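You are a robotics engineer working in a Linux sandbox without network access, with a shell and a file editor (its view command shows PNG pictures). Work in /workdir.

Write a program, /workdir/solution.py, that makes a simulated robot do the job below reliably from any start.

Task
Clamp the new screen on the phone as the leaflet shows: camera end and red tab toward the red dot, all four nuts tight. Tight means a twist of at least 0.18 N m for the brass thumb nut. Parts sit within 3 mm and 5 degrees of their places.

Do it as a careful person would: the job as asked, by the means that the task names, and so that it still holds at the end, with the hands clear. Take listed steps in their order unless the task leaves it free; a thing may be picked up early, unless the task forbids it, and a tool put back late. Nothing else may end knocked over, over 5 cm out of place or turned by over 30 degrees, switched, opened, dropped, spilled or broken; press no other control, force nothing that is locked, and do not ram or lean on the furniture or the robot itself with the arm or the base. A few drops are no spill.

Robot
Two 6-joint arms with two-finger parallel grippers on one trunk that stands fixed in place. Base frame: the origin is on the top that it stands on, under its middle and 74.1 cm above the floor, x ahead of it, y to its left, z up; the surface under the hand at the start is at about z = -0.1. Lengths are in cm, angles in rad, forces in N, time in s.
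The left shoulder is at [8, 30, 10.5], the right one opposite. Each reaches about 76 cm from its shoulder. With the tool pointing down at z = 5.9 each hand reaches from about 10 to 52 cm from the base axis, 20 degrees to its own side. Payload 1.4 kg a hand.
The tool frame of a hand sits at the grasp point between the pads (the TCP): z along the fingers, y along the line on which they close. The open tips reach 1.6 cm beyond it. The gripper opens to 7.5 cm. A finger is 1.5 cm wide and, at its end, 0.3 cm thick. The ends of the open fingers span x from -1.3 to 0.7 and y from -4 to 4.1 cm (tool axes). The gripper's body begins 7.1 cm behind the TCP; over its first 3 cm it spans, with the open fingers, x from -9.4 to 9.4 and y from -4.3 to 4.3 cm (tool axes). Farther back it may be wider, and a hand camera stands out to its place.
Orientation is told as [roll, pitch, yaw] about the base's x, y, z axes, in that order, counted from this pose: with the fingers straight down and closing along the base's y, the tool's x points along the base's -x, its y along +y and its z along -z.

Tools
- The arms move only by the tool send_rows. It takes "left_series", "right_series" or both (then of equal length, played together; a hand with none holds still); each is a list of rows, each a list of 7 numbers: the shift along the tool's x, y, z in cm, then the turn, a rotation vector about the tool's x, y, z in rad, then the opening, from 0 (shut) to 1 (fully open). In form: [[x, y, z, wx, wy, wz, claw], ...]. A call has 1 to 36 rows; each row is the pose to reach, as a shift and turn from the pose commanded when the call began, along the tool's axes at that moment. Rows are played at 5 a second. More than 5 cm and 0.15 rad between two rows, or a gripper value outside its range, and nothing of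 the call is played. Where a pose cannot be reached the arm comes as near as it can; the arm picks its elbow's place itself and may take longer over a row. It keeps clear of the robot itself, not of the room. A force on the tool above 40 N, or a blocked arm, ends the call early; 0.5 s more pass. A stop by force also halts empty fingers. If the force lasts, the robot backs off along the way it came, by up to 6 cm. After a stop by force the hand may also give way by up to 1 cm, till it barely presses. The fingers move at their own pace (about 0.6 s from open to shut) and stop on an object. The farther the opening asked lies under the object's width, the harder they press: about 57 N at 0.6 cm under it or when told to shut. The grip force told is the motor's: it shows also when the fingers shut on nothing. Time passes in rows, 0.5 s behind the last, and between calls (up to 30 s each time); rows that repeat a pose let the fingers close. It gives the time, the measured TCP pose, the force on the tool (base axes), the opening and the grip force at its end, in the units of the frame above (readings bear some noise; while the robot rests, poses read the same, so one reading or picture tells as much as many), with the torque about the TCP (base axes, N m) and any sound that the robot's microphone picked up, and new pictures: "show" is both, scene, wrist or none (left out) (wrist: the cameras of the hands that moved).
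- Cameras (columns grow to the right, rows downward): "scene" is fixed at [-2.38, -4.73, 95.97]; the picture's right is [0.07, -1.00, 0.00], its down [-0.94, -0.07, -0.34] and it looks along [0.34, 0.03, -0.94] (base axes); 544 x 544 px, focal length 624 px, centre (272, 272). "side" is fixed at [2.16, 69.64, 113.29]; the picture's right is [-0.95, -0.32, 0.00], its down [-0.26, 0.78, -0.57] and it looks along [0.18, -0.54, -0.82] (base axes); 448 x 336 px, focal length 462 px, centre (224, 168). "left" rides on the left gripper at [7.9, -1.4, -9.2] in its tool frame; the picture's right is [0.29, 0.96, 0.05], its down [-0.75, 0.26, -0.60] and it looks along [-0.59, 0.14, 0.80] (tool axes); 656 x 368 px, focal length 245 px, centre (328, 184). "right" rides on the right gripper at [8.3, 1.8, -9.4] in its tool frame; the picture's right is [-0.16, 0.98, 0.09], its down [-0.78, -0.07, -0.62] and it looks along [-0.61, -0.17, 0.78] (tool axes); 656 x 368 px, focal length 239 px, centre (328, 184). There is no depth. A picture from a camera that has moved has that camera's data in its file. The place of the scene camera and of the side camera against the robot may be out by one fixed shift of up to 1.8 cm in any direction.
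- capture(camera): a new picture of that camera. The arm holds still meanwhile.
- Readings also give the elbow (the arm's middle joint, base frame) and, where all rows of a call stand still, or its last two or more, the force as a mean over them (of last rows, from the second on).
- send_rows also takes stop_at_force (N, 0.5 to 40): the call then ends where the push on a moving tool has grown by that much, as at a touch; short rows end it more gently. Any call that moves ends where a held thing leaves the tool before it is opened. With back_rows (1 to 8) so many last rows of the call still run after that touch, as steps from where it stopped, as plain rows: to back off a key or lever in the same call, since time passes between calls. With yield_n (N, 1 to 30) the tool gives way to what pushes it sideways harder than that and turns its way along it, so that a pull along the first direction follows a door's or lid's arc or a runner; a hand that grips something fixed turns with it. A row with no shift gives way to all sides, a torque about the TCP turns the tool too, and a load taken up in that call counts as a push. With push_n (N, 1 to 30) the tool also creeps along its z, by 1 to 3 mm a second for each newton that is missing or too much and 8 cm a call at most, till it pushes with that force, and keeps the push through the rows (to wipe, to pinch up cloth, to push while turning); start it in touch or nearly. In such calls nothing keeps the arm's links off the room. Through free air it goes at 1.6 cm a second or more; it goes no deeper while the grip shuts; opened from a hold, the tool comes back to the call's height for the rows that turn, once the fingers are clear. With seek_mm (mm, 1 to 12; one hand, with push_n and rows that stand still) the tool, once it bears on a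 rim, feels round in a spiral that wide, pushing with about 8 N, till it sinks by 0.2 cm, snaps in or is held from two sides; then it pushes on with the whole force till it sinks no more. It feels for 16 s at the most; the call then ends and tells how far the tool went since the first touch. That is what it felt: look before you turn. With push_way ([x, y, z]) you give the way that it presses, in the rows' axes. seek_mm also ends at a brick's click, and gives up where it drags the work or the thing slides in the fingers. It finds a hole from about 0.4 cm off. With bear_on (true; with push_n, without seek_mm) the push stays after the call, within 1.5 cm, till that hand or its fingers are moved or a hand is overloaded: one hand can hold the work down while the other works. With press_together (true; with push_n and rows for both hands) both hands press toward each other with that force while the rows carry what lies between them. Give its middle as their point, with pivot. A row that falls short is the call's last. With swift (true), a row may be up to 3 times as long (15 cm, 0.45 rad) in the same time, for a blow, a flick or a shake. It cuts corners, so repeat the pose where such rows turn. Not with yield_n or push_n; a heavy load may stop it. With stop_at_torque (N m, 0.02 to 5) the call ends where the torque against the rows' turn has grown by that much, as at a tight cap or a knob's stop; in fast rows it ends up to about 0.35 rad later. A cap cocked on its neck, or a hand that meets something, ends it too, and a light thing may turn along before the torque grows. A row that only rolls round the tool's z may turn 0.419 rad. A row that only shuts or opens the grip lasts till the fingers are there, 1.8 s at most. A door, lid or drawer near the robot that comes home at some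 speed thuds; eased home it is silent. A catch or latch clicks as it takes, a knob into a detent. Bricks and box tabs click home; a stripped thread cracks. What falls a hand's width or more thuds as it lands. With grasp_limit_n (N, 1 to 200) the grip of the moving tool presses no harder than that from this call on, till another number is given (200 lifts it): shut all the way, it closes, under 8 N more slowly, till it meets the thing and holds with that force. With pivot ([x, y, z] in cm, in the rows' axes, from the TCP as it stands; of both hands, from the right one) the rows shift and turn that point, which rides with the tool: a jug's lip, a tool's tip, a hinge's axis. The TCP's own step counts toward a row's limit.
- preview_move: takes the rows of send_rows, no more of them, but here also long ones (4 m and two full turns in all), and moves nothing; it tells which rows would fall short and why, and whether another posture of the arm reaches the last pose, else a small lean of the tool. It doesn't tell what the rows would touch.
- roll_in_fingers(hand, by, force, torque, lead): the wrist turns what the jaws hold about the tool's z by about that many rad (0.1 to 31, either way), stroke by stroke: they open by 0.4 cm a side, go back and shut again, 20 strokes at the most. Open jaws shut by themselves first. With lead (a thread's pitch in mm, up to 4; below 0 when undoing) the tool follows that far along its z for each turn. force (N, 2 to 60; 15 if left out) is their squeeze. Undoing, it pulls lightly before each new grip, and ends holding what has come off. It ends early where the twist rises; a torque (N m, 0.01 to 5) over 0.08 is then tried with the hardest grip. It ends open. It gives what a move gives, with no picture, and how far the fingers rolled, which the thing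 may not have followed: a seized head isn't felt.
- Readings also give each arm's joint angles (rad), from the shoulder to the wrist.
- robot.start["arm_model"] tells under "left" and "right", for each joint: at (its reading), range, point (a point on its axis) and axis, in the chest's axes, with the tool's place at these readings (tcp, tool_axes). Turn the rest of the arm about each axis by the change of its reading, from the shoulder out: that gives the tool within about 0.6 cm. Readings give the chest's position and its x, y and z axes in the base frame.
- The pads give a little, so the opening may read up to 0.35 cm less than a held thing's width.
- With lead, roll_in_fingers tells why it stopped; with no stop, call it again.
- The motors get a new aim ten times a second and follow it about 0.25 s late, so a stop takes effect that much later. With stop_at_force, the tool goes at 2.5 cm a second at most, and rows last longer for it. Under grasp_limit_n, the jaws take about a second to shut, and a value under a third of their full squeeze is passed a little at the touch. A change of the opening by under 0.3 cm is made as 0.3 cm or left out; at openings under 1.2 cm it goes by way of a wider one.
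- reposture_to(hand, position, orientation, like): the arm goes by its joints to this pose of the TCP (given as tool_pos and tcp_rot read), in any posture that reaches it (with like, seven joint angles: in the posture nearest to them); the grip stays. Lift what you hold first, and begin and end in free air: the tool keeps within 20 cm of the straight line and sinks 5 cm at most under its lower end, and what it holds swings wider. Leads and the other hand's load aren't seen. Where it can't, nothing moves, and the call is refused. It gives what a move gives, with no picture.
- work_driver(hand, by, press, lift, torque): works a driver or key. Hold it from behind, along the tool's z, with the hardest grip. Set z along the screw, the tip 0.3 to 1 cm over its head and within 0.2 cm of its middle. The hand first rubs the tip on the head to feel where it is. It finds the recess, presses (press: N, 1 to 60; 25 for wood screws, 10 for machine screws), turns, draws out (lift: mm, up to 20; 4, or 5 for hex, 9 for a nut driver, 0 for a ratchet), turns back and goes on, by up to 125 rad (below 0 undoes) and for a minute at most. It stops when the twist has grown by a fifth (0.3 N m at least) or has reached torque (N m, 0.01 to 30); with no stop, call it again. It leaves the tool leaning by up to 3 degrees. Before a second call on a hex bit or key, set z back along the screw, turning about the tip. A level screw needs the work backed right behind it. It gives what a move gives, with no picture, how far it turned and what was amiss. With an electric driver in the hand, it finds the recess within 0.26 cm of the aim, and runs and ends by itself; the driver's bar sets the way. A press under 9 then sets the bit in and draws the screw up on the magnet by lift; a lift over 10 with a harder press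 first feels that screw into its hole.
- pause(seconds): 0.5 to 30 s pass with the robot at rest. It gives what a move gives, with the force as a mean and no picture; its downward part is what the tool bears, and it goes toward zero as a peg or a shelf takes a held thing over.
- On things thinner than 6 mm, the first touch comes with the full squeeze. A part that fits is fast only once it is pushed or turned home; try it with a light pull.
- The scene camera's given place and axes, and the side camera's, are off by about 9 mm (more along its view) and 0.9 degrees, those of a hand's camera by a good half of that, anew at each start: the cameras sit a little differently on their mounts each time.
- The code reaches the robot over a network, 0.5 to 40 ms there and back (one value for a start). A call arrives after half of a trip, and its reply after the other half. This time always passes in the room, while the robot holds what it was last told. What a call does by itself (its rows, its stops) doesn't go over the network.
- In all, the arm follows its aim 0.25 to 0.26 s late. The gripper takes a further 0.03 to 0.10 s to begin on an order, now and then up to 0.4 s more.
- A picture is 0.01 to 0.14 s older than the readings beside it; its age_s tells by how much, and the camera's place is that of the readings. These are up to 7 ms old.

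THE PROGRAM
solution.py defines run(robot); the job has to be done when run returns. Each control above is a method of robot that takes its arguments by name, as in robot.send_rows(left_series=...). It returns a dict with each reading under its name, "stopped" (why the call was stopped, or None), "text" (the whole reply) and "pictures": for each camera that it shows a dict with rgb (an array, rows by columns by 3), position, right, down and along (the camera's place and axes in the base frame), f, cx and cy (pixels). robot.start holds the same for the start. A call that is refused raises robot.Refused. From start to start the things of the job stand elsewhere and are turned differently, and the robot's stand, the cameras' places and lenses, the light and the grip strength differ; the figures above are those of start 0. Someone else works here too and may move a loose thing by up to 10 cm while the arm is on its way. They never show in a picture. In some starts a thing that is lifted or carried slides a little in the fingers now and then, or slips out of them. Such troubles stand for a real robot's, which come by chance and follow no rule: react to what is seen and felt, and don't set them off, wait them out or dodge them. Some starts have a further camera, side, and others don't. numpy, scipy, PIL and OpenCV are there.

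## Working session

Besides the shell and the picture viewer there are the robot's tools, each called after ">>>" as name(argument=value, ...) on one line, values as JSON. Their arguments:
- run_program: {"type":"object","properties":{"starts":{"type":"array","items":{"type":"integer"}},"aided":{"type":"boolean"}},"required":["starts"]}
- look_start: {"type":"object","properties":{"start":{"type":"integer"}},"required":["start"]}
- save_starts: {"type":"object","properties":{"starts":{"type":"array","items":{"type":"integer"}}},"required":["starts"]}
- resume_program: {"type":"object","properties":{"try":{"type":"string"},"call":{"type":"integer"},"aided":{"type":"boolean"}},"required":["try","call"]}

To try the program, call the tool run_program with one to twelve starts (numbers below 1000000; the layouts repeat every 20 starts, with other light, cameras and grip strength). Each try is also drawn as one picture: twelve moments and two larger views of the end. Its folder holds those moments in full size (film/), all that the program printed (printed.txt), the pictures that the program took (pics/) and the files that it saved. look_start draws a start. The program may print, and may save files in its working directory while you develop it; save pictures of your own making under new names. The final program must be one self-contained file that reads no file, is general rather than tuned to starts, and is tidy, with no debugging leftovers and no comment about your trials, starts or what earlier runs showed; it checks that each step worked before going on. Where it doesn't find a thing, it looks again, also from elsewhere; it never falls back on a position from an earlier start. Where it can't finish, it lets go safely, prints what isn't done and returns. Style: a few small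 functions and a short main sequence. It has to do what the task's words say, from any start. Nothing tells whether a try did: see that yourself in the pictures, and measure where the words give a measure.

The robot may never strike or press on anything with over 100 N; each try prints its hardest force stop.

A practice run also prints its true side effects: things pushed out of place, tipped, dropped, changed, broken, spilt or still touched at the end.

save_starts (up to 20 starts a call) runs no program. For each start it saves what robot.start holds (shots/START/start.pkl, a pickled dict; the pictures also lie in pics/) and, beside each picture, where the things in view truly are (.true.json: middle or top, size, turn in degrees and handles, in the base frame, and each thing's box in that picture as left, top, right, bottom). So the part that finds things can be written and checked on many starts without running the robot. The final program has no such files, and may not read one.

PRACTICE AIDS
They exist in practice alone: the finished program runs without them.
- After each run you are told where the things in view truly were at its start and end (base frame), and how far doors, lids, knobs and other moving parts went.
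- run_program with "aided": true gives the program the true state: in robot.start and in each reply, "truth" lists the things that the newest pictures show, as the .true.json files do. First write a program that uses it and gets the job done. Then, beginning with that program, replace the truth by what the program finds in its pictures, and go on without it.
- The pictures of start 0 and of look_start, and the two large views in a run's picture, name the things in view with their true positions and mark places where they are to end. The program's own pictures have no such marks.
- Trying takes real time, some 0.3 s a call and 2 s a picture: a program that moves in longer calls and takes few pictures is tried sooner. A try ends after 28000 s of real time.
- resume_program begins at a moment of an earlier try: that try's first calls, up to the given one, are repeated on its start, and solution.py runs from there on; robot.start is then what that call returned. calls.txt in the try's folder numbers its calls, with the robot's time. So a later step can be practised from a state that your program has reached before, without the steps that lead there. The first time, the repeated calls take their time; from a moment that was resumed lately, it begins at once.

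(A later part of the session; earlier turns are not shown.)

```bash
cd /workdir && ls && wc -l src/* && cat src/10_geometry.py src/20_shapes.py src/25_parts.py
```

```text
dev
dev.sh
ed.py
mont.py
old
pics
runs
shots
solution.py
src
start0
tr.sh
v
   89 src/10_geometry.py
  116 src/20_shapes.py
   59 src/25_parts.py
  118 src/30_vision.py
   30 src/35_finder.py
  223 src/40_arm.py
   43 src/45_survey.py
   87 src/50_room.py
   99 src/55_travel.py
   92 src/60_plan.py
  158 src/70_handling.py
   64 src/80_nuts.py
   46 src/90_run.py
 1224 total
"""Clamp the new screen on the phone: phone, screen, pad, sleeves, plate, nuts.

Lengths are in cm and angles in rad; a pose is a 4 x 4 matrix.
"""
from collections import namedtuple
from functools import cache
from itertools import groupby, product

import cv2
import numpy as np
from numpy.linalg import inv, norm
from scipy.spatial.transform import Rotation

UP = np.array([0.0, 0.0, 1.0])
FINGERS_DOWN = np.diag([-1.0, 1.0, -1.0, 1.0])
CORNERS = ((1, 1), (-1, 1), (-1, -1), (1, -1))


class Trouble(Exception):
    """A step did not work."""


# ---------------------------------------------------------------- poses

def frame(shift=(0, 0, 0), turn=(0, 0, 0)):
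    pose = np.eye(4)
    pose[:3, :3] = cv2.Rodrigues(np.array(turn, float))[0]
    pose[:3, 3] = shift
    return pose


def difference(a, b):
    """Shift and turn that lead from pose a to pose b, in the axes of a."""
    step = inv(a) @ b
    return np.r_[step[:3, 3], Rotation.from_matrix(step[:3, :3]).as_rotvec()]


def apply(pose, points):
    return np.asarray(points) @ pose[:3, :3].T + pose[:3, 3]


def raised(pose, height):
    return frame(height * UP) @ pose


def scaled(pose, factor):
    return frame(pose[:3, 3] * (factor - 1)) @ pose


def heading(pose):
    return np.arctan2(pose[1, 0], pose[0, 0])


def wrapped(angle):
    return (angle + np.pi) % (2 * np.pi) - np.pi


def levelled(pose):
    return frame(pose[:3, 3], heading(pose) * UP)


def tilt(pose):
    return np.arccos(np.clip(abs(pose[2, 2]), 0, 1))


def apart(a, b):
    """Level distance between two poses."""
    return norm(a[:2, 3] - b[:2, 3])


def tool_at(point, yaw=0.0, lean=0.0):
    """Fingers down at a point; a lean tips them away from the hand's camera."""
    return frame(point, yaw * UP) @ frame(turn=(0, -lean, 0)) @ FINGERS_DOWN


def turns(pose, count):
    return [pose @ frame(turn=2 * np.pi * k / count * UP) for k in range(count)]


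def cheapest(offers, enough=-np.inf):
    """Of tuples that begin with a cost: the first that is cheap enough, or else the cheapest."""
    best = (np.inf, None)
    for offer in offers:
        best = offer if offer[0] < best[0] else best
        if best[0] <= enough:
            break
    return best


# ---------------------------------------------------------------- shapes

GREEN, RED, WARM, PALE, DARK, GLOSSY, ANY = range(7)    # how a face differs from its surroundings
LENIENCE = np.array([0, 0, 0, 0, 0.7, 0.7, 1])          # what an edge counts for without that difference
GLARE = np.array([0, 0, 0, 0, 0, 0.6, 1])               # and with the opposite one


class Solid:
    """An upright convex prism. Its outline shows as `tone`, the rim of its top as `rim`."""

    def __init__(self, ring, low, high, tone=None, rim=None):
        self.ring, self.low, self.high, self.tone, self.rim = np.array(ring, float), low, high, tone, rim
        sides = np.roll(self.ring, -1, 0) - self.ring
        lengths = norm(sides, axis=1)
        self.along = np.c_[sides / lengths[:, None], 0 * lengths]
        self.out = np.cross(self.along, UP)
        self.planes = np.vstack([self.out, UP, -UP])
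        self.offsets = np.r_[(self.out[:, :2] * self.ring).sum(1), high, -low]
        counts = (lengths / 0.3).astype(int) + 1
        self.side = np.repeat(np.arange(len(counts)), counts)
        share = np.concatenate([(np.arange(n) + 0.5) / n for n in counts])
        self.marks = np.c_[self.ring[self.side] + share[:, None] * sides[self.side], 0 * share]

    def shifted(self, by):
        return Solid(self.ring + by[:2], self.low + by[2], self.high + by[2], self.tone, self.rim)

    def vertices(self):
        return np.array([[x, y, z] for x, y in self.ring for z in (self.low, self.high)])

    def edges(self, eye):
        """Rows of point, direction, inward direction and tone for the edges that face the eye."""
        if self.tone is None:
            return np.zeros((0, 10))
        facing = (((eye[:2] - self.ring) * self.out[:, :2]).sum(1) > 0) & (self.high > self.low)
        near, along, out = facing[self.side], self.along[self.side], self.out[self.side]
        one = np.ones(len(near))
        rows = [np.c_[self.marks + self.high * UP, along, -out, self.tone * one][~near],
                np.c_[self.marks + self.low * UP, along, np.outer(one, UP), self.tone * one][near]]
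        if self.rim is not None:
            rows.append(np.c_[self.marks + self.high * UP, along, -out, self.rim * one][near])
        for corner in self.ring[facing != np.roll(facing, 1)]:
            rows += [[[*corner, z, *UP, *(self.ring.mean(0) - corner), 0, self.tone]]
                     for z in np.arange(self.low + 0.15, self.high - 0.1, 0.2)]
        return np.vstack(rows)

    def probes(self):
        """Rows of point, outward step and tone round the top."""
        girth = np.ptp(self.ring, axis=0).min()
        some = np.linspace(0, len(self.marks), 4 + int(min(20, 6 * girth)), endpoint=False).astype(int)
        return np.c_[self.marks[some] + self.high * UP, self.out[self.side[some]] * (0.18 + 0.04 * girth), 0 * some + self.tone]

    def distance(self, points):
        return (points @ self.planes.T - self.offsets)[:, :-1].max(1)

    def hides(self, eye, points):
        gap = self.offsets + np.r_[[0.12] * len(self.out), -0.02, 0] - points @ self.planes.T
        rate = (eye - points) @ self.planes.T + 1e-9
        return np.where(rate < 0, gap / rate, 0).max(1) < np.where(rate > 0, gap / rate, 1).min(1)


def box(x, y, half_x, half_y, *rest, radius=0.0):
    arc = np.linspace(0, np.pi / 2, 5 if radius else 1)
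    return Solid([[x + a * (half_x - radius) + radius * np.cos(t + k * np.pi / 2),
                   y + b * (half_y - radius) + radius * np.sin(t + k * np.pi / 2)]
                  for k, (a, b) in enumerate(CORNERS) for t in arc], *rest)


def disc(x, y, radius, *rest):
    count = 16 if radius < 0.5 else 32
    arc = np.arange(count) * 2 * np.pi / count
    return Solid(np.c_[np.cos(arc), np.sin(arc)] * radius / np.cos(np.pi / count) + [x, y], *rest)


def visible_edges(solids, eye):
    rows = [solid.edges(eye) for solid in solids]
    owner = np.repeat(np.arange(len(rows)), [len(r) for r in rows])
    rows = np.vstack(rows)
    seen = np.ones(len(rows), bool)
    for k, solid in enumerate(solids):
        if solid.high > solid.low:
            seen &= (owner == k) | ~solid.hides(eye, rows[:, :3])
    return rows[seen]


class Fingers:
    """The outline of the open fingers as the hand's camera sees it, in the tool's frame."""
    low = high = 0
    LINE = np.array([[-5.439, 0.219, -3.903], [-0.657, -0.032, 1.401], [0.673, 0.04, 1.61],
                     [0.548, 0.326, 1.262], [0.561, 0.76, -1.21], [0.557, 2.476, -5.317]])
    STRETCHES = ((0.35, 0.93, 12, (0, 1, 0)), (0.25, 0.75, 4, (0, 1, 0)), (0.45, 0.55, 3, (0, 0, -1)),
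                 (0.1, 0.85, 10, (0, -1, 0)), (0.08, 0.85, 14, (0, -1, 0)))

    def __init__(self, width):
        self.half = np.array([0, width / 2, 0])

    def edges(self, eye):
        rows = np.array([[*(a + t * (b - a) + self.half), *(b - a), *inward, DARK]
                         for a, b, (*span, inward) in zip(self.LINE, self.LINE[1:], self.STRETCHES)
                         for t in np.linspace(*span)])
        return np.vstack([rows, rows * ([1, -1, 1] * 3 + [1])])

    def hulls(self):
        knee = [[-2.9, 0.1, -1.3], [0.7, 0.1, -1.3]]
        root = [[0.7, 0.3, -7], [0.7, 2.9, -6], [-7, 0.3, -7]]
        pieces = np.vstack([self.LINE[1:5], knee]), np.vstack([self.LINE[[0, 4, 5]], knee, root])
        body = np.array([[x, y, z] for x, z in ((1.2, -6.4), (-9, -6.4), (1.2, -10)) for y in (-6.5, 6.5)])
        return [(piece + self.half) * [1, side, 1] for piece in pieces for side in (-1, 1)] + [body]

    def balls(self):
        """Rows of centre and radius for balls that fill the fingers and the gripper's body."""
        knots = [[-0.7, 1.5, -8, 1.4], [0.2, 0.4, -1.2, 0.4], [0.5, 0.15, 1.45, 0.15], [-0.5, 0.15, 1.3, 0.15], [-8, 1.5, -8, 1.4]]
        finger = np.vstack(np.linspace(knots[:-1], knots[1:], 7)) + [*self.half, 0]
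        body = [[x, y, -8.5, 1.4] for x in (-8, -4.4, -0.7) for y in (-2.9, 0, 2.9)]
        return np.vstack([finger, finger * [1, -1, 1, 1], body])


# ---------------------------------------------------------------- the things, at scale 1
# A thing's origin is the middle of its underside; that of the base lies on top of its slab.
# The red dot, the phone's camera and the red tab all lie toward -x.

class Kind:
    """What a thing looks like and how it is handled.

    bulk, solids: the room that it takes, and the shapes whose edges show.
    ways: in how many turns it fits its seat, or 0 if it is round.
    sure, level: the score that a sighting needs, and how high above the bench it is looked for.
    grip: the width that the fingers close on, the height of their tips, and their force.
    entry, release: how high above its seat it meets the guides or studs, and where it is let go.
    """

    def __init__(self, name, bulk, solids, ways, sure, level=0, seats=((0, 0, 0),), grip=(0, 0, 0), entry=0, release=0):
        self.name, self.bulk, self.solids, self.ways, self.sure, self.level = name, bulk, solids, ways, sure, level
        self.seats, (self.width, self.tips, self.force), self.entry, self.release = seats, grip, entry, release
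        self.height = max(solid.high for solid in bulk)
        self.signs = [solid.probes() for solid in solids[:3] if solid.tone is not None]
        self.yaws = np.arange(0, 2 * np.pi / ways, np.pi / 36) if ways else [0]


SLAB = 1.45
STUDS = [(a * 5.029, b * 4.623) for a, b in ((1, 1), (-1, -1), (-1, 1), (1, -1))]

BASE = Kind("base", [box(0, 0, 9.5, 6, -SLAB, 0), box(0, 0, 6.9, 5, 0, 4.3)],
            [box(0, 0, 9.5, 5.983, 0, 0, PALE), box(0, 0, 5.822, 2.2, 0, 0.6, GREEN), disc(-8.345, 0, 0.678, 0.04, 0.04, RED)]
            + [box(a * 6.591, b * 2.616, 0.293, 0.994, 0, 2.116, GREEN) for a, b in CORNERS]
            + [box(a * 6.146, b * 3.317, 0.152, 0.293, 0, 2.116, GREEN) for a, b in CORNERS]
            + [disc(x, y, 0.288, 0, 4.29, ANY) for x, y in STUDS],
            ways=1, sure=0.6, level=SLAB)
PHONE = Kind("phone", [box(0, 0, 6.2, 2.95, 0, 0.7, radius=0.8)],
             [box(0.803, 0.824, 3.645, 1.525, 0.7, 0.7, DARK), box(-4.442, 1.232, 1, 1, 0.7, 0.7, DARK, radius=0.3),
              box(-4.442, -1.236, 1, 1, 0.7, 0.7, WARM), box(0, 0, 6.03, 2.786, 0.7, 0.7, DARK, radius=0.58),
              box(0, 0, 5.745, 2.54, 0.7, 0.7, PALE, radius=0.41)],
             ways=1, sure=0.66, level=0.75, seats=[(0, 0, 0.6)], grip=(5.9, 0.1, 20), entry=1.52, release=-0.1)
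SCREEN = Kind("screen", [box(0, 0, 6.2, 2.94, 0, 0.25, radius=0.76)],
              [box(0, 0, 6.2, 2.94, 0, 0.25, GLOSSY, radius=0.76),
               Solid([[-5.987, -2.751], [-4.165, -2.751], [-5.987, -1.285]], 0.25, 0.25, RED)],
              ways=1, sure=0.66, level=0.75, seats=[(0, 0, 1.3)], grip=(5.9, -0.15, 10), entry=0.82, release=-0.1)
PAD = Kind("pad", [box(0, 0, 6.15, 2.89, 0, 1.1, radius=0.6)], [box(0, 0, 6.15, 2.89, 0.12, 0.98, WARM, PALE, radius=0.6)],
           ways=2, sure=0.72, level=0.5, seats=[(0, 0, 1.55)], grip=(5.7, 0.25, 5), entry=0.57, release=0.25)
SLEEVE = Kind("sleeve", [disc(0, 0, 0.75, 0, 2.6)], [disc(0, 0, 0.75, 0.14, 2.6, PALE, PALE), disc(0, 0, 0.33, 2.6, 2.6, DARK)],
              ways=0, sure=0.82, seats=[(x, y, 0) for x, y in STUDS], grip=(1.4, 1.2, 25), entry=4.29, release=1.7)
PLATE = Kind("plate", [box(0, 0, 7.5, 5.8, 0, 0.96), box(0, 0, 2.58, 0.69, 0.96, 3.1)],
             [box(0, 0, 7.5, 5.8, 0, 0.96, ANY, ANY), box(0, 0, 2.58, 0.69, 0.96, 3.1), box(0, 0, 2.58, 0.69, 3.1, 3.1, PALE)]
             + [disc(x, y, 0.38, 0.96, 0.96, ANY) for x, y in STUDS],
             ways=2, sure=0.8, seats=[(0, 0, 2.6)], grip=(1.4, 1.3, 50), entry=1.69)
NUT = Kind("nut", [disc(0, 0, 1.2, 0, 1.3)], [disc(0, 0, 1.18, 0.53, 1.3, WARM, PALE), disc(0, 0, 0.295, 1.3, 1.3, DARK)],
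           ways=0, sure=0.78, seats=[(x, y, 3.56) for x, y in STUDS], grip=(2.35, 0.1, 25), entry=0.73, release=0.5)
PARTS = (PHONE, SCREEN, PAD, SLEEVE, PLATE, NUT)

# The leaflet is a card that leans back, away from the robot; it shows by its foot and its sides.
LEAFLET = Kind("leaflet", [box(0, 7.5 * t, 22, 9.7 - 7.5 * t, 26 * t, 26 * t + 5.2) for t in np.arange(0, 1, 0.2)], [], ways=1, sure=0.6)
LEAFLET.signs = [np.array([[x, -9.3, 0, 0, -0.5, 0, PALE] for x in range(-18, 19, 2)]
                          + [[a * 20.2, 15 * t - 9.3, 26 * t, a * 1.2, 0, 0, PALE] for a in (-1, 1) for t in np.arange(0.05, 0.5, 0.08)])]
LEAFLET.yaws = np.arange(-2.6, -0.5, 0.03)
```

```bash
cd /workdir && cat src/30_vision.py src/35_finder.py src/40_arm.py
```

```text
# ---------------------------------------------------------------- fitting shapes to pictures

Fit = namedtuple("Fit", "pose share count")     # edge points that were met: their share in the worst direction, their count


def tones(colour):
    red, green, blue = np.moveaxis(np.maximum(colour, 0), -1, 0)
    total = red + green + blue + 30
    return np.stack([(green - np.maximum(red, blue)) / total / 0.06, (red - np.maximum(green, blue)) / total / 0.1,
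                     (red - blue) / total / 0.15, np.log(red + 20) / 0.15] + 3 * [-np.log(total) / 0.25])


class Photo:
    """A picture, the pose of its camera, and a mask of what is covered by the hand."""

    def __init__(self, picture):
        self.rgb = cv2.GaussianBlur(np.asarray(picture["rgb"], np.float32), (0, 0), 0.7)
        self.focal, self.centre = picture["f"], np.array([picture["cx"], picture["cy"]]) - 0.5
        axes = np.transpose([picture["right"], picture["down"], picture["along"]])
        self.pose = frame(picture["position"], Rotation.from_matrix(axes).as_rotvec())
        self.covered = np.ones(self.rgb.shape[:2], np.uint8)
        self.covered[4:-4, 4:-4] = 0
        self.tones = tones(self.rgb)

    def pixels(self, points):
        return points[..., :2] / np.maximum(points[..., 2:], 0.5) * self.focal + self.centre

    def index(self, pixels):
        height, width = self.covered.shape
        return (np.clip(pixels[..., 1] + 0.5, 0, height - 1).astype(int),
                np.clip(pixels[..., 0] + 0.5, 0, width - 1).astype(int))

    def cover(self, pose, hulls):
        for points in hulls:
            hull = cv2.convexHull(self.pixels(apply(inv(self.pose) @ pose, points)).round().astype(np.int32))
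            cv2.fillConvexPoly(self.covered, hull, 1)
            cv2.polylines(self.covered, [hull], True, 1, 6)

    def cover_balls(self, balls):
        centres = apply(inv(self.pose), balls[:, :3])
        for (x, y), radius in zip(self.pixels(centres), balls[:, 3] * self.focal / centres[:, 2]):
            cv2.circle(self.covered, (int(x), int(y)), int(abs(radius)), 1, -1)

    def outline(self, solids, view):
        """Points, pixels, outward normals and tones of the solids' edges; view is their pose in the camera."""
        rows = visible_edges(solids, inv(view)[:3, 3])
        at, ahead, inside = (self.pixels(apply(view, rows[:, :3] + 0.01 * step))
                             for step in (0, rows[:, 3:6], rows[:, 6:9]))
        normal = (ahead - at)[:, ::-1] * [1, -1]
        normal *= (-np.sign(((inside - at) * normal).sum(1)) / (norm(normal, axis=1) + 1e-12))[:, None]
        return rows[:, :3], at, normal, rows[:, 9].astype(int)

    def nearest_edges(self, at, normal, tone, reach):
        """How far along each normal the picture has an edge of the right tone, and how clear it is."""
        steps = np.arange(-reach - 2.5, reach + 2.6, 0.5)
        lines, aside = at[:, None] + steps[:, None] * normal[:, None], (normal[:, ::-1] * [0.7, -0.7])[:, None]
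        colour = sum(cv2.remap(self.rgb, (lines + k * aside).astype(np.float32), None, cv2.INTER_CUBIC,
                               borderMode=cv2.BORDER_REPLICATE) for k in (-1, 1)) / 2
        each = np.arange(len(at))
        level = tones(colour)[tone, each]
        right_way = np.clip(level[:, 2:-8] - level[:, 8:-2] + LENIENCE[tone, None], GLARE[tone, None], 1)
        slope, steps = norm(colour[:, 6:-4] - colour[:, 4:-6], axis=2), steps[6:-6]
        before, here, after = slope[:, :-2], slope[:, 1:-1], slope[:, 2:]
        clear = (here >= before) * (here > after) * (here > 4) * right_way[:, 1:-1] * here / (here + 15)
        best = each, (clear * np.exp(-0.8 * (steps / reach) ** 2)).argmax(1)
        between = np.clip((after - before) / np.maximum(2 * here - before - after, 1e-3), -1, 1) / 4
        return (steps + between)[best], clear[best] * (clear[best] > 0.15)

    def slide(self, solids, view, span):
        """The view, shifted by up to span to where the tones suit the outline best."""
        points, _, normal, tone = self.outline(solids, view)
        some = np.flatnonzero(tone != ANY)
        some = some[::len(some) // 150 + 1]
        points, normal, tone = apply(view, points[some]), normal[some], tone[some]
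        across = np.linspace(-span, span, 21)
        ray = points.mean(0) / norm(points.mean(0))
        shifts = np.array([[x, y, 0] + d * ray for x, y, d in product(across, across, (-1, -0.5, 0, 0.5, 1))])
        at = self.pixels(points + shifts[:, None])
        gap = 1.5 + 0.05 * span * self.focal / points[:, 2].mean()
        inner, outer = (self.tones[(tone, *self.index(at + way * gap * normal))] for way in (-1, 1))
        score = (np.clip(inner - outer, -1, 1) * (self.covered[self.index(at)] == 0)).mean(1)
        return frame(shifts[np.argmax(score - 0.03 * norm(shifts, axis=1) / span)]) @ view

    def search(self, solids, guess, scale, doubt, span):
        """The best of several fits that begin up to span from the guess."""
        best, view = Fit(guess, 0.0, 0), scaled(inv(self.pose) @ guess, 1 / scale)
        for turn in (0, 1, -1):
            start = self.slide(solids, self.slide(solids, view @ frame(turn=turn * doubt[5] * UP), span), 0.6)
            best = max(best, self.fit(solids, guess, scale, doubt, start), key=lambda fit: fit.share)
            if best.share > 0.8:
                break
        return best

    def fit(self, solids, guess, scale, doubt, view=None, reaches=(8, 5, 3, 2, 2)):
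        """The pose of the solids, near a guess that has these six standard deviations."""
        start = scaled(inv(self.pose) @ guess, 1 / scale)
        view = start if view is None else view
        firmness = 1 / np.square(doubt)
        for reach in reaches:
            outline = self.outline(solids, view)
            seen = (self.covered[self.index(outline[1])] == 0) & (apply(view, outline[0])[:, 2] > 2)
            if seen.sum() < 10:
                return Fit(guess, 0.0, 0)
            points, at, normal, tone = (values[seen] for values in outline)
            off, clear = self.nearest_edges(at, normal, tone, reach)
            rays = apply(view, points)
            pull = (np.c_[normal, -(normal * rays[:, :2]).sum(1) / rays[:, 2]] * self.focal / rays[:, 2:]) @ view[:3, :3]
            rates, step, moved = np.c_[pull, np.cross(points, pull)], np.zeros(6), difference(start, view)
            for width in (1, 0.6, 0.35, 0.25, 0.25):
                weighted = rates.T * clear / (1 + ((off - rates @ step) / (width * reach)) ** 2) ** 2 / (0.4 * reach) ** 2
                step = np.linalg.solve(weighted @ rates + np.diag(firmness), weighted @ off - firmness * moved)
            view = view @ frame(step[:3], step[3:])
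        met = (clear > 0) & (abs(off - rates @ step) < 1)
        trace_fit(self, at + (rates @ step)[:, None] * normal, met)  #DEV
        shares = np.linalg.eigvals(np.linalg.solve(normal.T @ normal + np.eye(2), normal[met].T @ normal[met]))
        return Fit(self.pose @ scaled(view, scale), shares.real.min(), met.sum())


# ---------------------------------------------------------------- looking for things

def sweep(photo, signs, yaws, middle, span, scale):
    """Level poses round a middle where the picture shows every group of probes, with their scores, the best first."""
    step = 0.25 if len(yaws) > 1 else 0.12
    size, rim = int(2 * span / step / scale), int((norm(np.vstack(signs)[:, :2], axis=1).max() + 2) / step)
    grid = np.dstack([*np.mgrid[-rim:size + rim, -rim:size + rim] - size / 2, np.zeros((size + 2 * rim,) * 2)]) * step

    @cache
    def layer(height, tone):
        at = photo.pixels(apply(inv(photo.pose), middle + (grid + height * UP) * scale)).astype(np.float32)
        shown = np.where(photo.covered, np.nan, photo.tones[int(tone)])
        return cv2.remap(shown, at, None, cv2.INTER_LINEAR, borderValue=np.nan)

    def contrast(row, turn):
        ends = (apply(turn, [row[:3] - row[3:6], row[:3] + row[3:6]]) / step + rim + 0.5).astype(int)
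        inner, outer = (layer(row[2], row[6])[i:i + size, j:j + size] for i, j, _ in ends)
        return cv2.patchNaNs(np.clip(abs(inner - outer) if row[6] == ANY else inner - outer, -1, 1), 0.1)

    scores = np.ones((len(yaws), size, size), np.float32)
    for (score, yaw), rows in product(zip(scores, yaws), signs):
        score *= np.maximum(sum(contrast(row, frame(turn=yaw * UP)) for row in rows) / len(rows), 0)
    best, found = scores.max(0) ** (1 / len(signs)), []
    for _ in range(8):
        i, j = np.unravel_index(cv2.blur(best, (3, 3)).argmax(), best.shape)
        found.append((best[i, j], frame(middle + grid[i + rim, j + rim] * scale, yaws[scores[:, i, j].argmax()] * UP)))
        cv2.circle(best, (int(j), int(i)), int(2 / step), 0, -1)
    return found


# ---------------------------------------------------------------- one arm

class Arm:
    """An arm that is steered by its joints, so that their friction, play and zero errors can be made up for."""
    JOINTS = [0, 1, 3, 4, 5, 6]
    SLACK = np.array([0.009, 0.021, 0.013, 0.014, 0.014, 0.012])    # how far friction keeps a joint from its aim
    FLEX = np.array([0, 0.075, 0.05, 0.17, 0.15, 0.12])             # share of that gap by which the reading runs ahead
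    PLAY = np.array([0.0023, 0, 0, 0, 0, 0])                        # gear play that gravity does not take up

    def __init__(self, robot, side):
        self.robot, self.side = robot, side
        model, chest = robot.start["arm_model"][side], np.round(robot.start["chest position"], 1)
        self.zero, self.points, self.axes, limits = (np.array(model[key])[self.JOINTS]
                                                     for key in ("at", "point", "axis", "range"))
        self.points += chest
        self.lowest, self.highest = limits[:, 0] + 0.025, limits[:, 1] - 0.025
        self.tool = frame(model["tcp"] + chest, Rotation.from_matrix(np.transpose(model["tool_axes"])).as_rotvec())
        self.offset = np.zeros(6)                       # true minus read joint angles
        self.claw, self.load, self.parked = 1.0, None, False
        self.note(robot.start, self.zero)
        self.mount = inv(self.pose()) @ Photo(robot.start["pictures"][side]).pose

    def note(self, reply, aim):
        """Take in the readings; without an aim, the arm is holding still where it was stopped."""
        self.reply, self.width = reply, reply[self.side + "_gripper_width"]
        turn = Rotation.from_euler("xyz", reply[self.side + "_tcp_rot"]).as_rotvec()
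        joints = np.array(reply[self.side + "_joint angles"])[self.JOINTS]
        pose, rates = self.chain(joints)
        miss = difference(pose, frame(reply[self.side + "_tool_pos"], turn) @ FINGERS_DOWN)
        weighted = rates.T * np.square([0.055] * 3 + [1] * 3)       # blend the two noisy readings
        joints += np.linalg.solve(weighted @ rates + np.eye(6), weighted @ miss)
        self.aim = joints if aim is None else aim
        self.joints = joints - self.FLEX * (self.aim - joints) - self.PLAY * np.tanh((self.aim - joints) / 0.002)

    def links(self, joints):
        """The tool's pose, and an axis and a point for each joint."""
        pose, lines = np.eye(4), []
        for axis, point, angle in zip(self.axes, self.points, joints - self.zero):
            lines.append((pose[:3, :3] @ axis, apply(pose, point)))
            step = frame(turn=axis * angle)
            step[:3, 3] = point - step[:3, :3] @ point
            pose = pose @ step
        return pose @ self.tool, *np.swapaxes(lines, 0, 1)

    def chain(self, joints):
        """The tool's pose and its Jacobian, in the tool's axes."""
        pose, axes, points = self.links(joints)
        return pose, np.hstack([np.cross(axes, pose[:3, 3] - points) @ pose[:3, :3], axes @ pose[:3, :3]]).T

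    def pose(self, joints=None):
        """Where the tool truly is at these readings, by default the latest."""
        return self.links((self.joints if joints is None else joints) + self.offset)[0]

    def tip_height(self):
        return apply(self.pose(), Fingers.LINE)[:, 2].min()

    def balls(self, joints, width):
        """Rows of centre and radius for balls that fill the arm; the first five are its upper arm."""
        pose, _, points = self.links(joints + self.offset)
        knots = np.c_[points[1:], [4.5, 4, 4, 5, 3.5]]
        hand = np.vstack([Fingers(width).balls(), np.linspace([-1, 0, -13, 1], [*self.mount[:3, 3], 1.6], 5)])
        return np.vstack([*np.linspace(knots[:-1], knots[1:], 6, axis=1), np.c_[apply(pose, hand[:, :3]), hand[:, 3]]])

    def bearing(self, pose):
        return np.arctan2(*(pose[:2, 3] - self.points[0, :2])[::-1])

    def reach(self, pose):
        return norm(pose[:2, 3] - self.points[0, :2])

    def twist(self, tool):
        return wrapped(heading(tool @ FINGERS_DOWN) - self.bearing(tool))

    def swung(self, bearing, reach, height, twist=0.0):
        """A pose with the fingers down, told from the arm's own axis."""
        x, y, _ = self.points[0]
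        return tool_at([x + reach * np.cos(bearing), y + reach * np.sin(bearing), height], bearing + twist)

    def solve(self, target, margin=0.015, joints=None):
        """Readings that bring the tool to the target, and by how much its joints' ends make it miss."""
        if joints is None:
            joints = np.r_[self.bearing(target) * self.axes[0, 2], self.zero[1:5], self.twist(target) * self.axes[5, 2]]
        low = self.lowest + margin - np.minimum(self.offset, 0)
        high = self.highest - margin - np.maximum(self.offset, 0)
        weight = np.array([1, 1, 1, 5, 5, 5])
        for _ in range(25):
            joints = np.clip(joints, low, high)
            pose, rates = self.chain(joints + self.offset)
            miss, rates = difference(pose, target) * weight, rates * weight[:, None]
            step = np.linalg.lstsq(rates, miss, rcond=None)[0]
            free = ~((joints <= low) & (step < 0) | (joints >= high) & (step > 0))
            step = np.linalg.lstsq(rates * free, miss, rcond=None)[0]
            if abs(step).max() < 1e-4:
                break
            joints = joints + step * min(1, 0.5 / abs(step).max())
        return np.clip(joints, low, high), norm(miss)

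    def spaced(self, aims):
        """The aims, with more put in where they lie further apart than a row may go."""
        rows = [self.aim]
        for aim in np.clip(aims, self.lowest, self.highest):
            step = difference(self.links(rows[-1])[0], self.links(aim)[0])
            rows += list(np.linspace(rows[-1], aim, int(max(norm(step[:3]) / 4.5, norm(step[3:]) / 0.14)) + 2)[1:])
        return rows[1:]

    def send(self, aims, **options):
        """Play a list of joint aims."""
        aims = self.spaced(aims)
        for first in range(0, len(aims), 36):
            batch, origin = aims[first:first + 36], self.links(self.aim)[0]
            rows = [[*difference(origin, self.links(aim)[0]).tolist(), float(self.claw)] for aim in batch]
            reply = self.robot.send_rows(**{self.side + "_series": rows}, **options)
            stopped = reply["stopped"] or "out of reach" in reply["text"] and "out of reach"
            self.note(reply, None if stopped else batch[-1])
            trace_move(self)  #DEV
            if stopped:
                trace("STOP", reply["text"][:400])  #DEV
                raise Trouble(f"the {self.side} arm was stopped ({stopped})")

    def rest(self):
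        """Command the pose that the arm stands in: after any stop, rows count from a known pose only then."""
        self.note(self.robot.pause(seconds=1), None)
        position, orientation, like = (self.reply[self.side + key] for key in ("_tool_pos", "_tcp_rot", "_joint angles"))
        self.note(self.robot.reposture_to(hand=self.side, position=position, orientation=orientation, like=like), self.aim)

    def line(self, start, target, pace):
        """Joint angles along a straight line from the joints `start` to a pose, `pace` cm to a row."""
        goal = self.solve(target)[0]
        a, b = self.pose(start), self.pose(goal)
        count = int(max(norm((b - a)[:3, 3]) / pace, norm(difference(a, b)[3:]) / 0.135, abs(goal - start).max() / 0.18)) + 1
        path = []
        for share in np.arange(1, count) / count:
            between = start + share * (goal - start)
            pose = self.pose(between)
            pose[:3, 3] = a[:3, 3] + share * (b - a)[:3, 3]
            path.append(self.solve(pose, joints=between)[0])
        return path + [goal]

    def path(self, targets, pace, start):
        path = [start]
        for target in targets:
            path += self.line(path[-1], target, pace)
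        return path

    def move(self, *targets, pace=3.0):
        path, self.parked = self.path(targets, pace, self.joints), False
        aims = list(path[1:] + np.clip(np.diff(path, axis=0) / 0.003, -0.75, 0.75) * self.SLACK)
        self.send(aims + aims[-1:])

    def nudge(self, step, rows=1):
        """A short step of the joints, each aim running ahead by what the friction takes."""
        way, lag = np.sign(step) * (abs(step) > 0.0012), self.aim - self.joints
        lead = np.where(way, way * np.clip(way * lag, 0.7 * self.SLACK, 1.7 * self.SLACK), lag)
        self.send([self.joints + lead + way * abs(step) * min(1, k / rows) for k in range(1, rows + 2)])

    def creep(self, target):
        miss = difference(self.pose(), target)
        step = self.solve(target, joints=self.joints)[0] - self.joints
        self.nudge(step, 1 + int(norm(miss[:3]) / 0.5 + norm(miss[3:]) / 0.08))

    def settle(self, target):
        for _ in range(3):
            self.creep(target)
            if norm((self.pose() - target)[:3, 3]) < 0.18:
                break

    def correction(self, target, point, round_part):
        """Steps of shoulder and wrist that bring a point of the tool to where the target has it.

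        A round part may turn, so that the wrist's roll, with its short lever, can do the fine work.
        """
        pose, rates = self.chain(self.joints + self.offset)
        miss = difference(pose @ frame(point), target @ frame(point))
        rates[:3] += np.cross(rates[3:].T, point).T
        rows, ease = ([0, 1, 2], [0, 1, 0, 0.06, 0.3, 1]) if round_part else ([0, 1, 2, 5], [0, 1, 0, 1, 1, 1])
        return np.linalg.lstsq(rates[rows] * ease, miss[rows], rcond=None)[0] * ease

    def poise(self, target, height):
        """Hover so that the shoulder alone, which swings true whatever its friction, can lower the tool to the target."""
        goal = self.solve(target, joints=self.joints)[0]
        goal[1] -= height / self.chain(goal)[1][2, 1]
        self.creep(self.pose(goal))

    def trim(self, target, point, round_part):
        """While hovering, correct with the wrist until the point would come down on its place."""
        for _ in range(8):
            step = self.correction(target, point, round_part)
            trace("    trim", step * 1e3)  #DEV
            step *= abs(step) > [1, 1, 1, 0.003, 0.0025, 0.005]
            if not step.any():
                break
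            self.nudge(0.85 * step)

    def dip(self, depth):
        step = depth / -(self.pose()[2, :3] @ self.chain(self.joints + self.offset)[1][:3, 1])
        self.nudge(np.array([0, step, 0, 0, 0, 0]), 1 + int(abs(depth) / 0.25))

    def lower(self, target):
        """Go down to the target in short steps, and tell how far above it the tool was held up."""
        gaps = [np.inf, np.inf, (self.pose() - target)[2, 3]]
        while gaps[-1] > 0.1 and gaps[-3] - gaps[-1] > 0.12:
            self.creep(raised(target, max(gaps[-1] - 0.4, -0.1)))
            gaps.append((self.pose() - target)[2, 3])
        return gaps[-1]

    def grip(self, width, force=None, rows=2):
        self.claw = min(1.0, width / 7.5)
        rest = self.joints + np.clip(self.aim - self.joints, -0.7 * self.SLACK, 0.7 * self.SLACK)
        self.send([rest] * rows, **({"grasp_limit_n": force} if force else {}))

    def look(self):
        photo = Photo(self.robot.capture(camera=self.side)["pictures"][self.side])
        photo.pose = self.pose() @ self.mount
        photo.cover(self.pose(), Fingers(self.width).hulls())
        trace_photo(self, photo)  #DEV
        return photo

    def calibrate(self):
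        """Find how the camera sits on the hand from the outline of the fingers."""
        photo = Photo(self.robot.capture(camera=self.side)["pictures"][self.side])
        fit = photo.search([Fingers(self.width)], photo.pose @ inv(self.mount), 1, [0.5] * 3 + [0.007] * 3, 1.2)
        self.mount = inv(fit.pose) @ photo.pose
```

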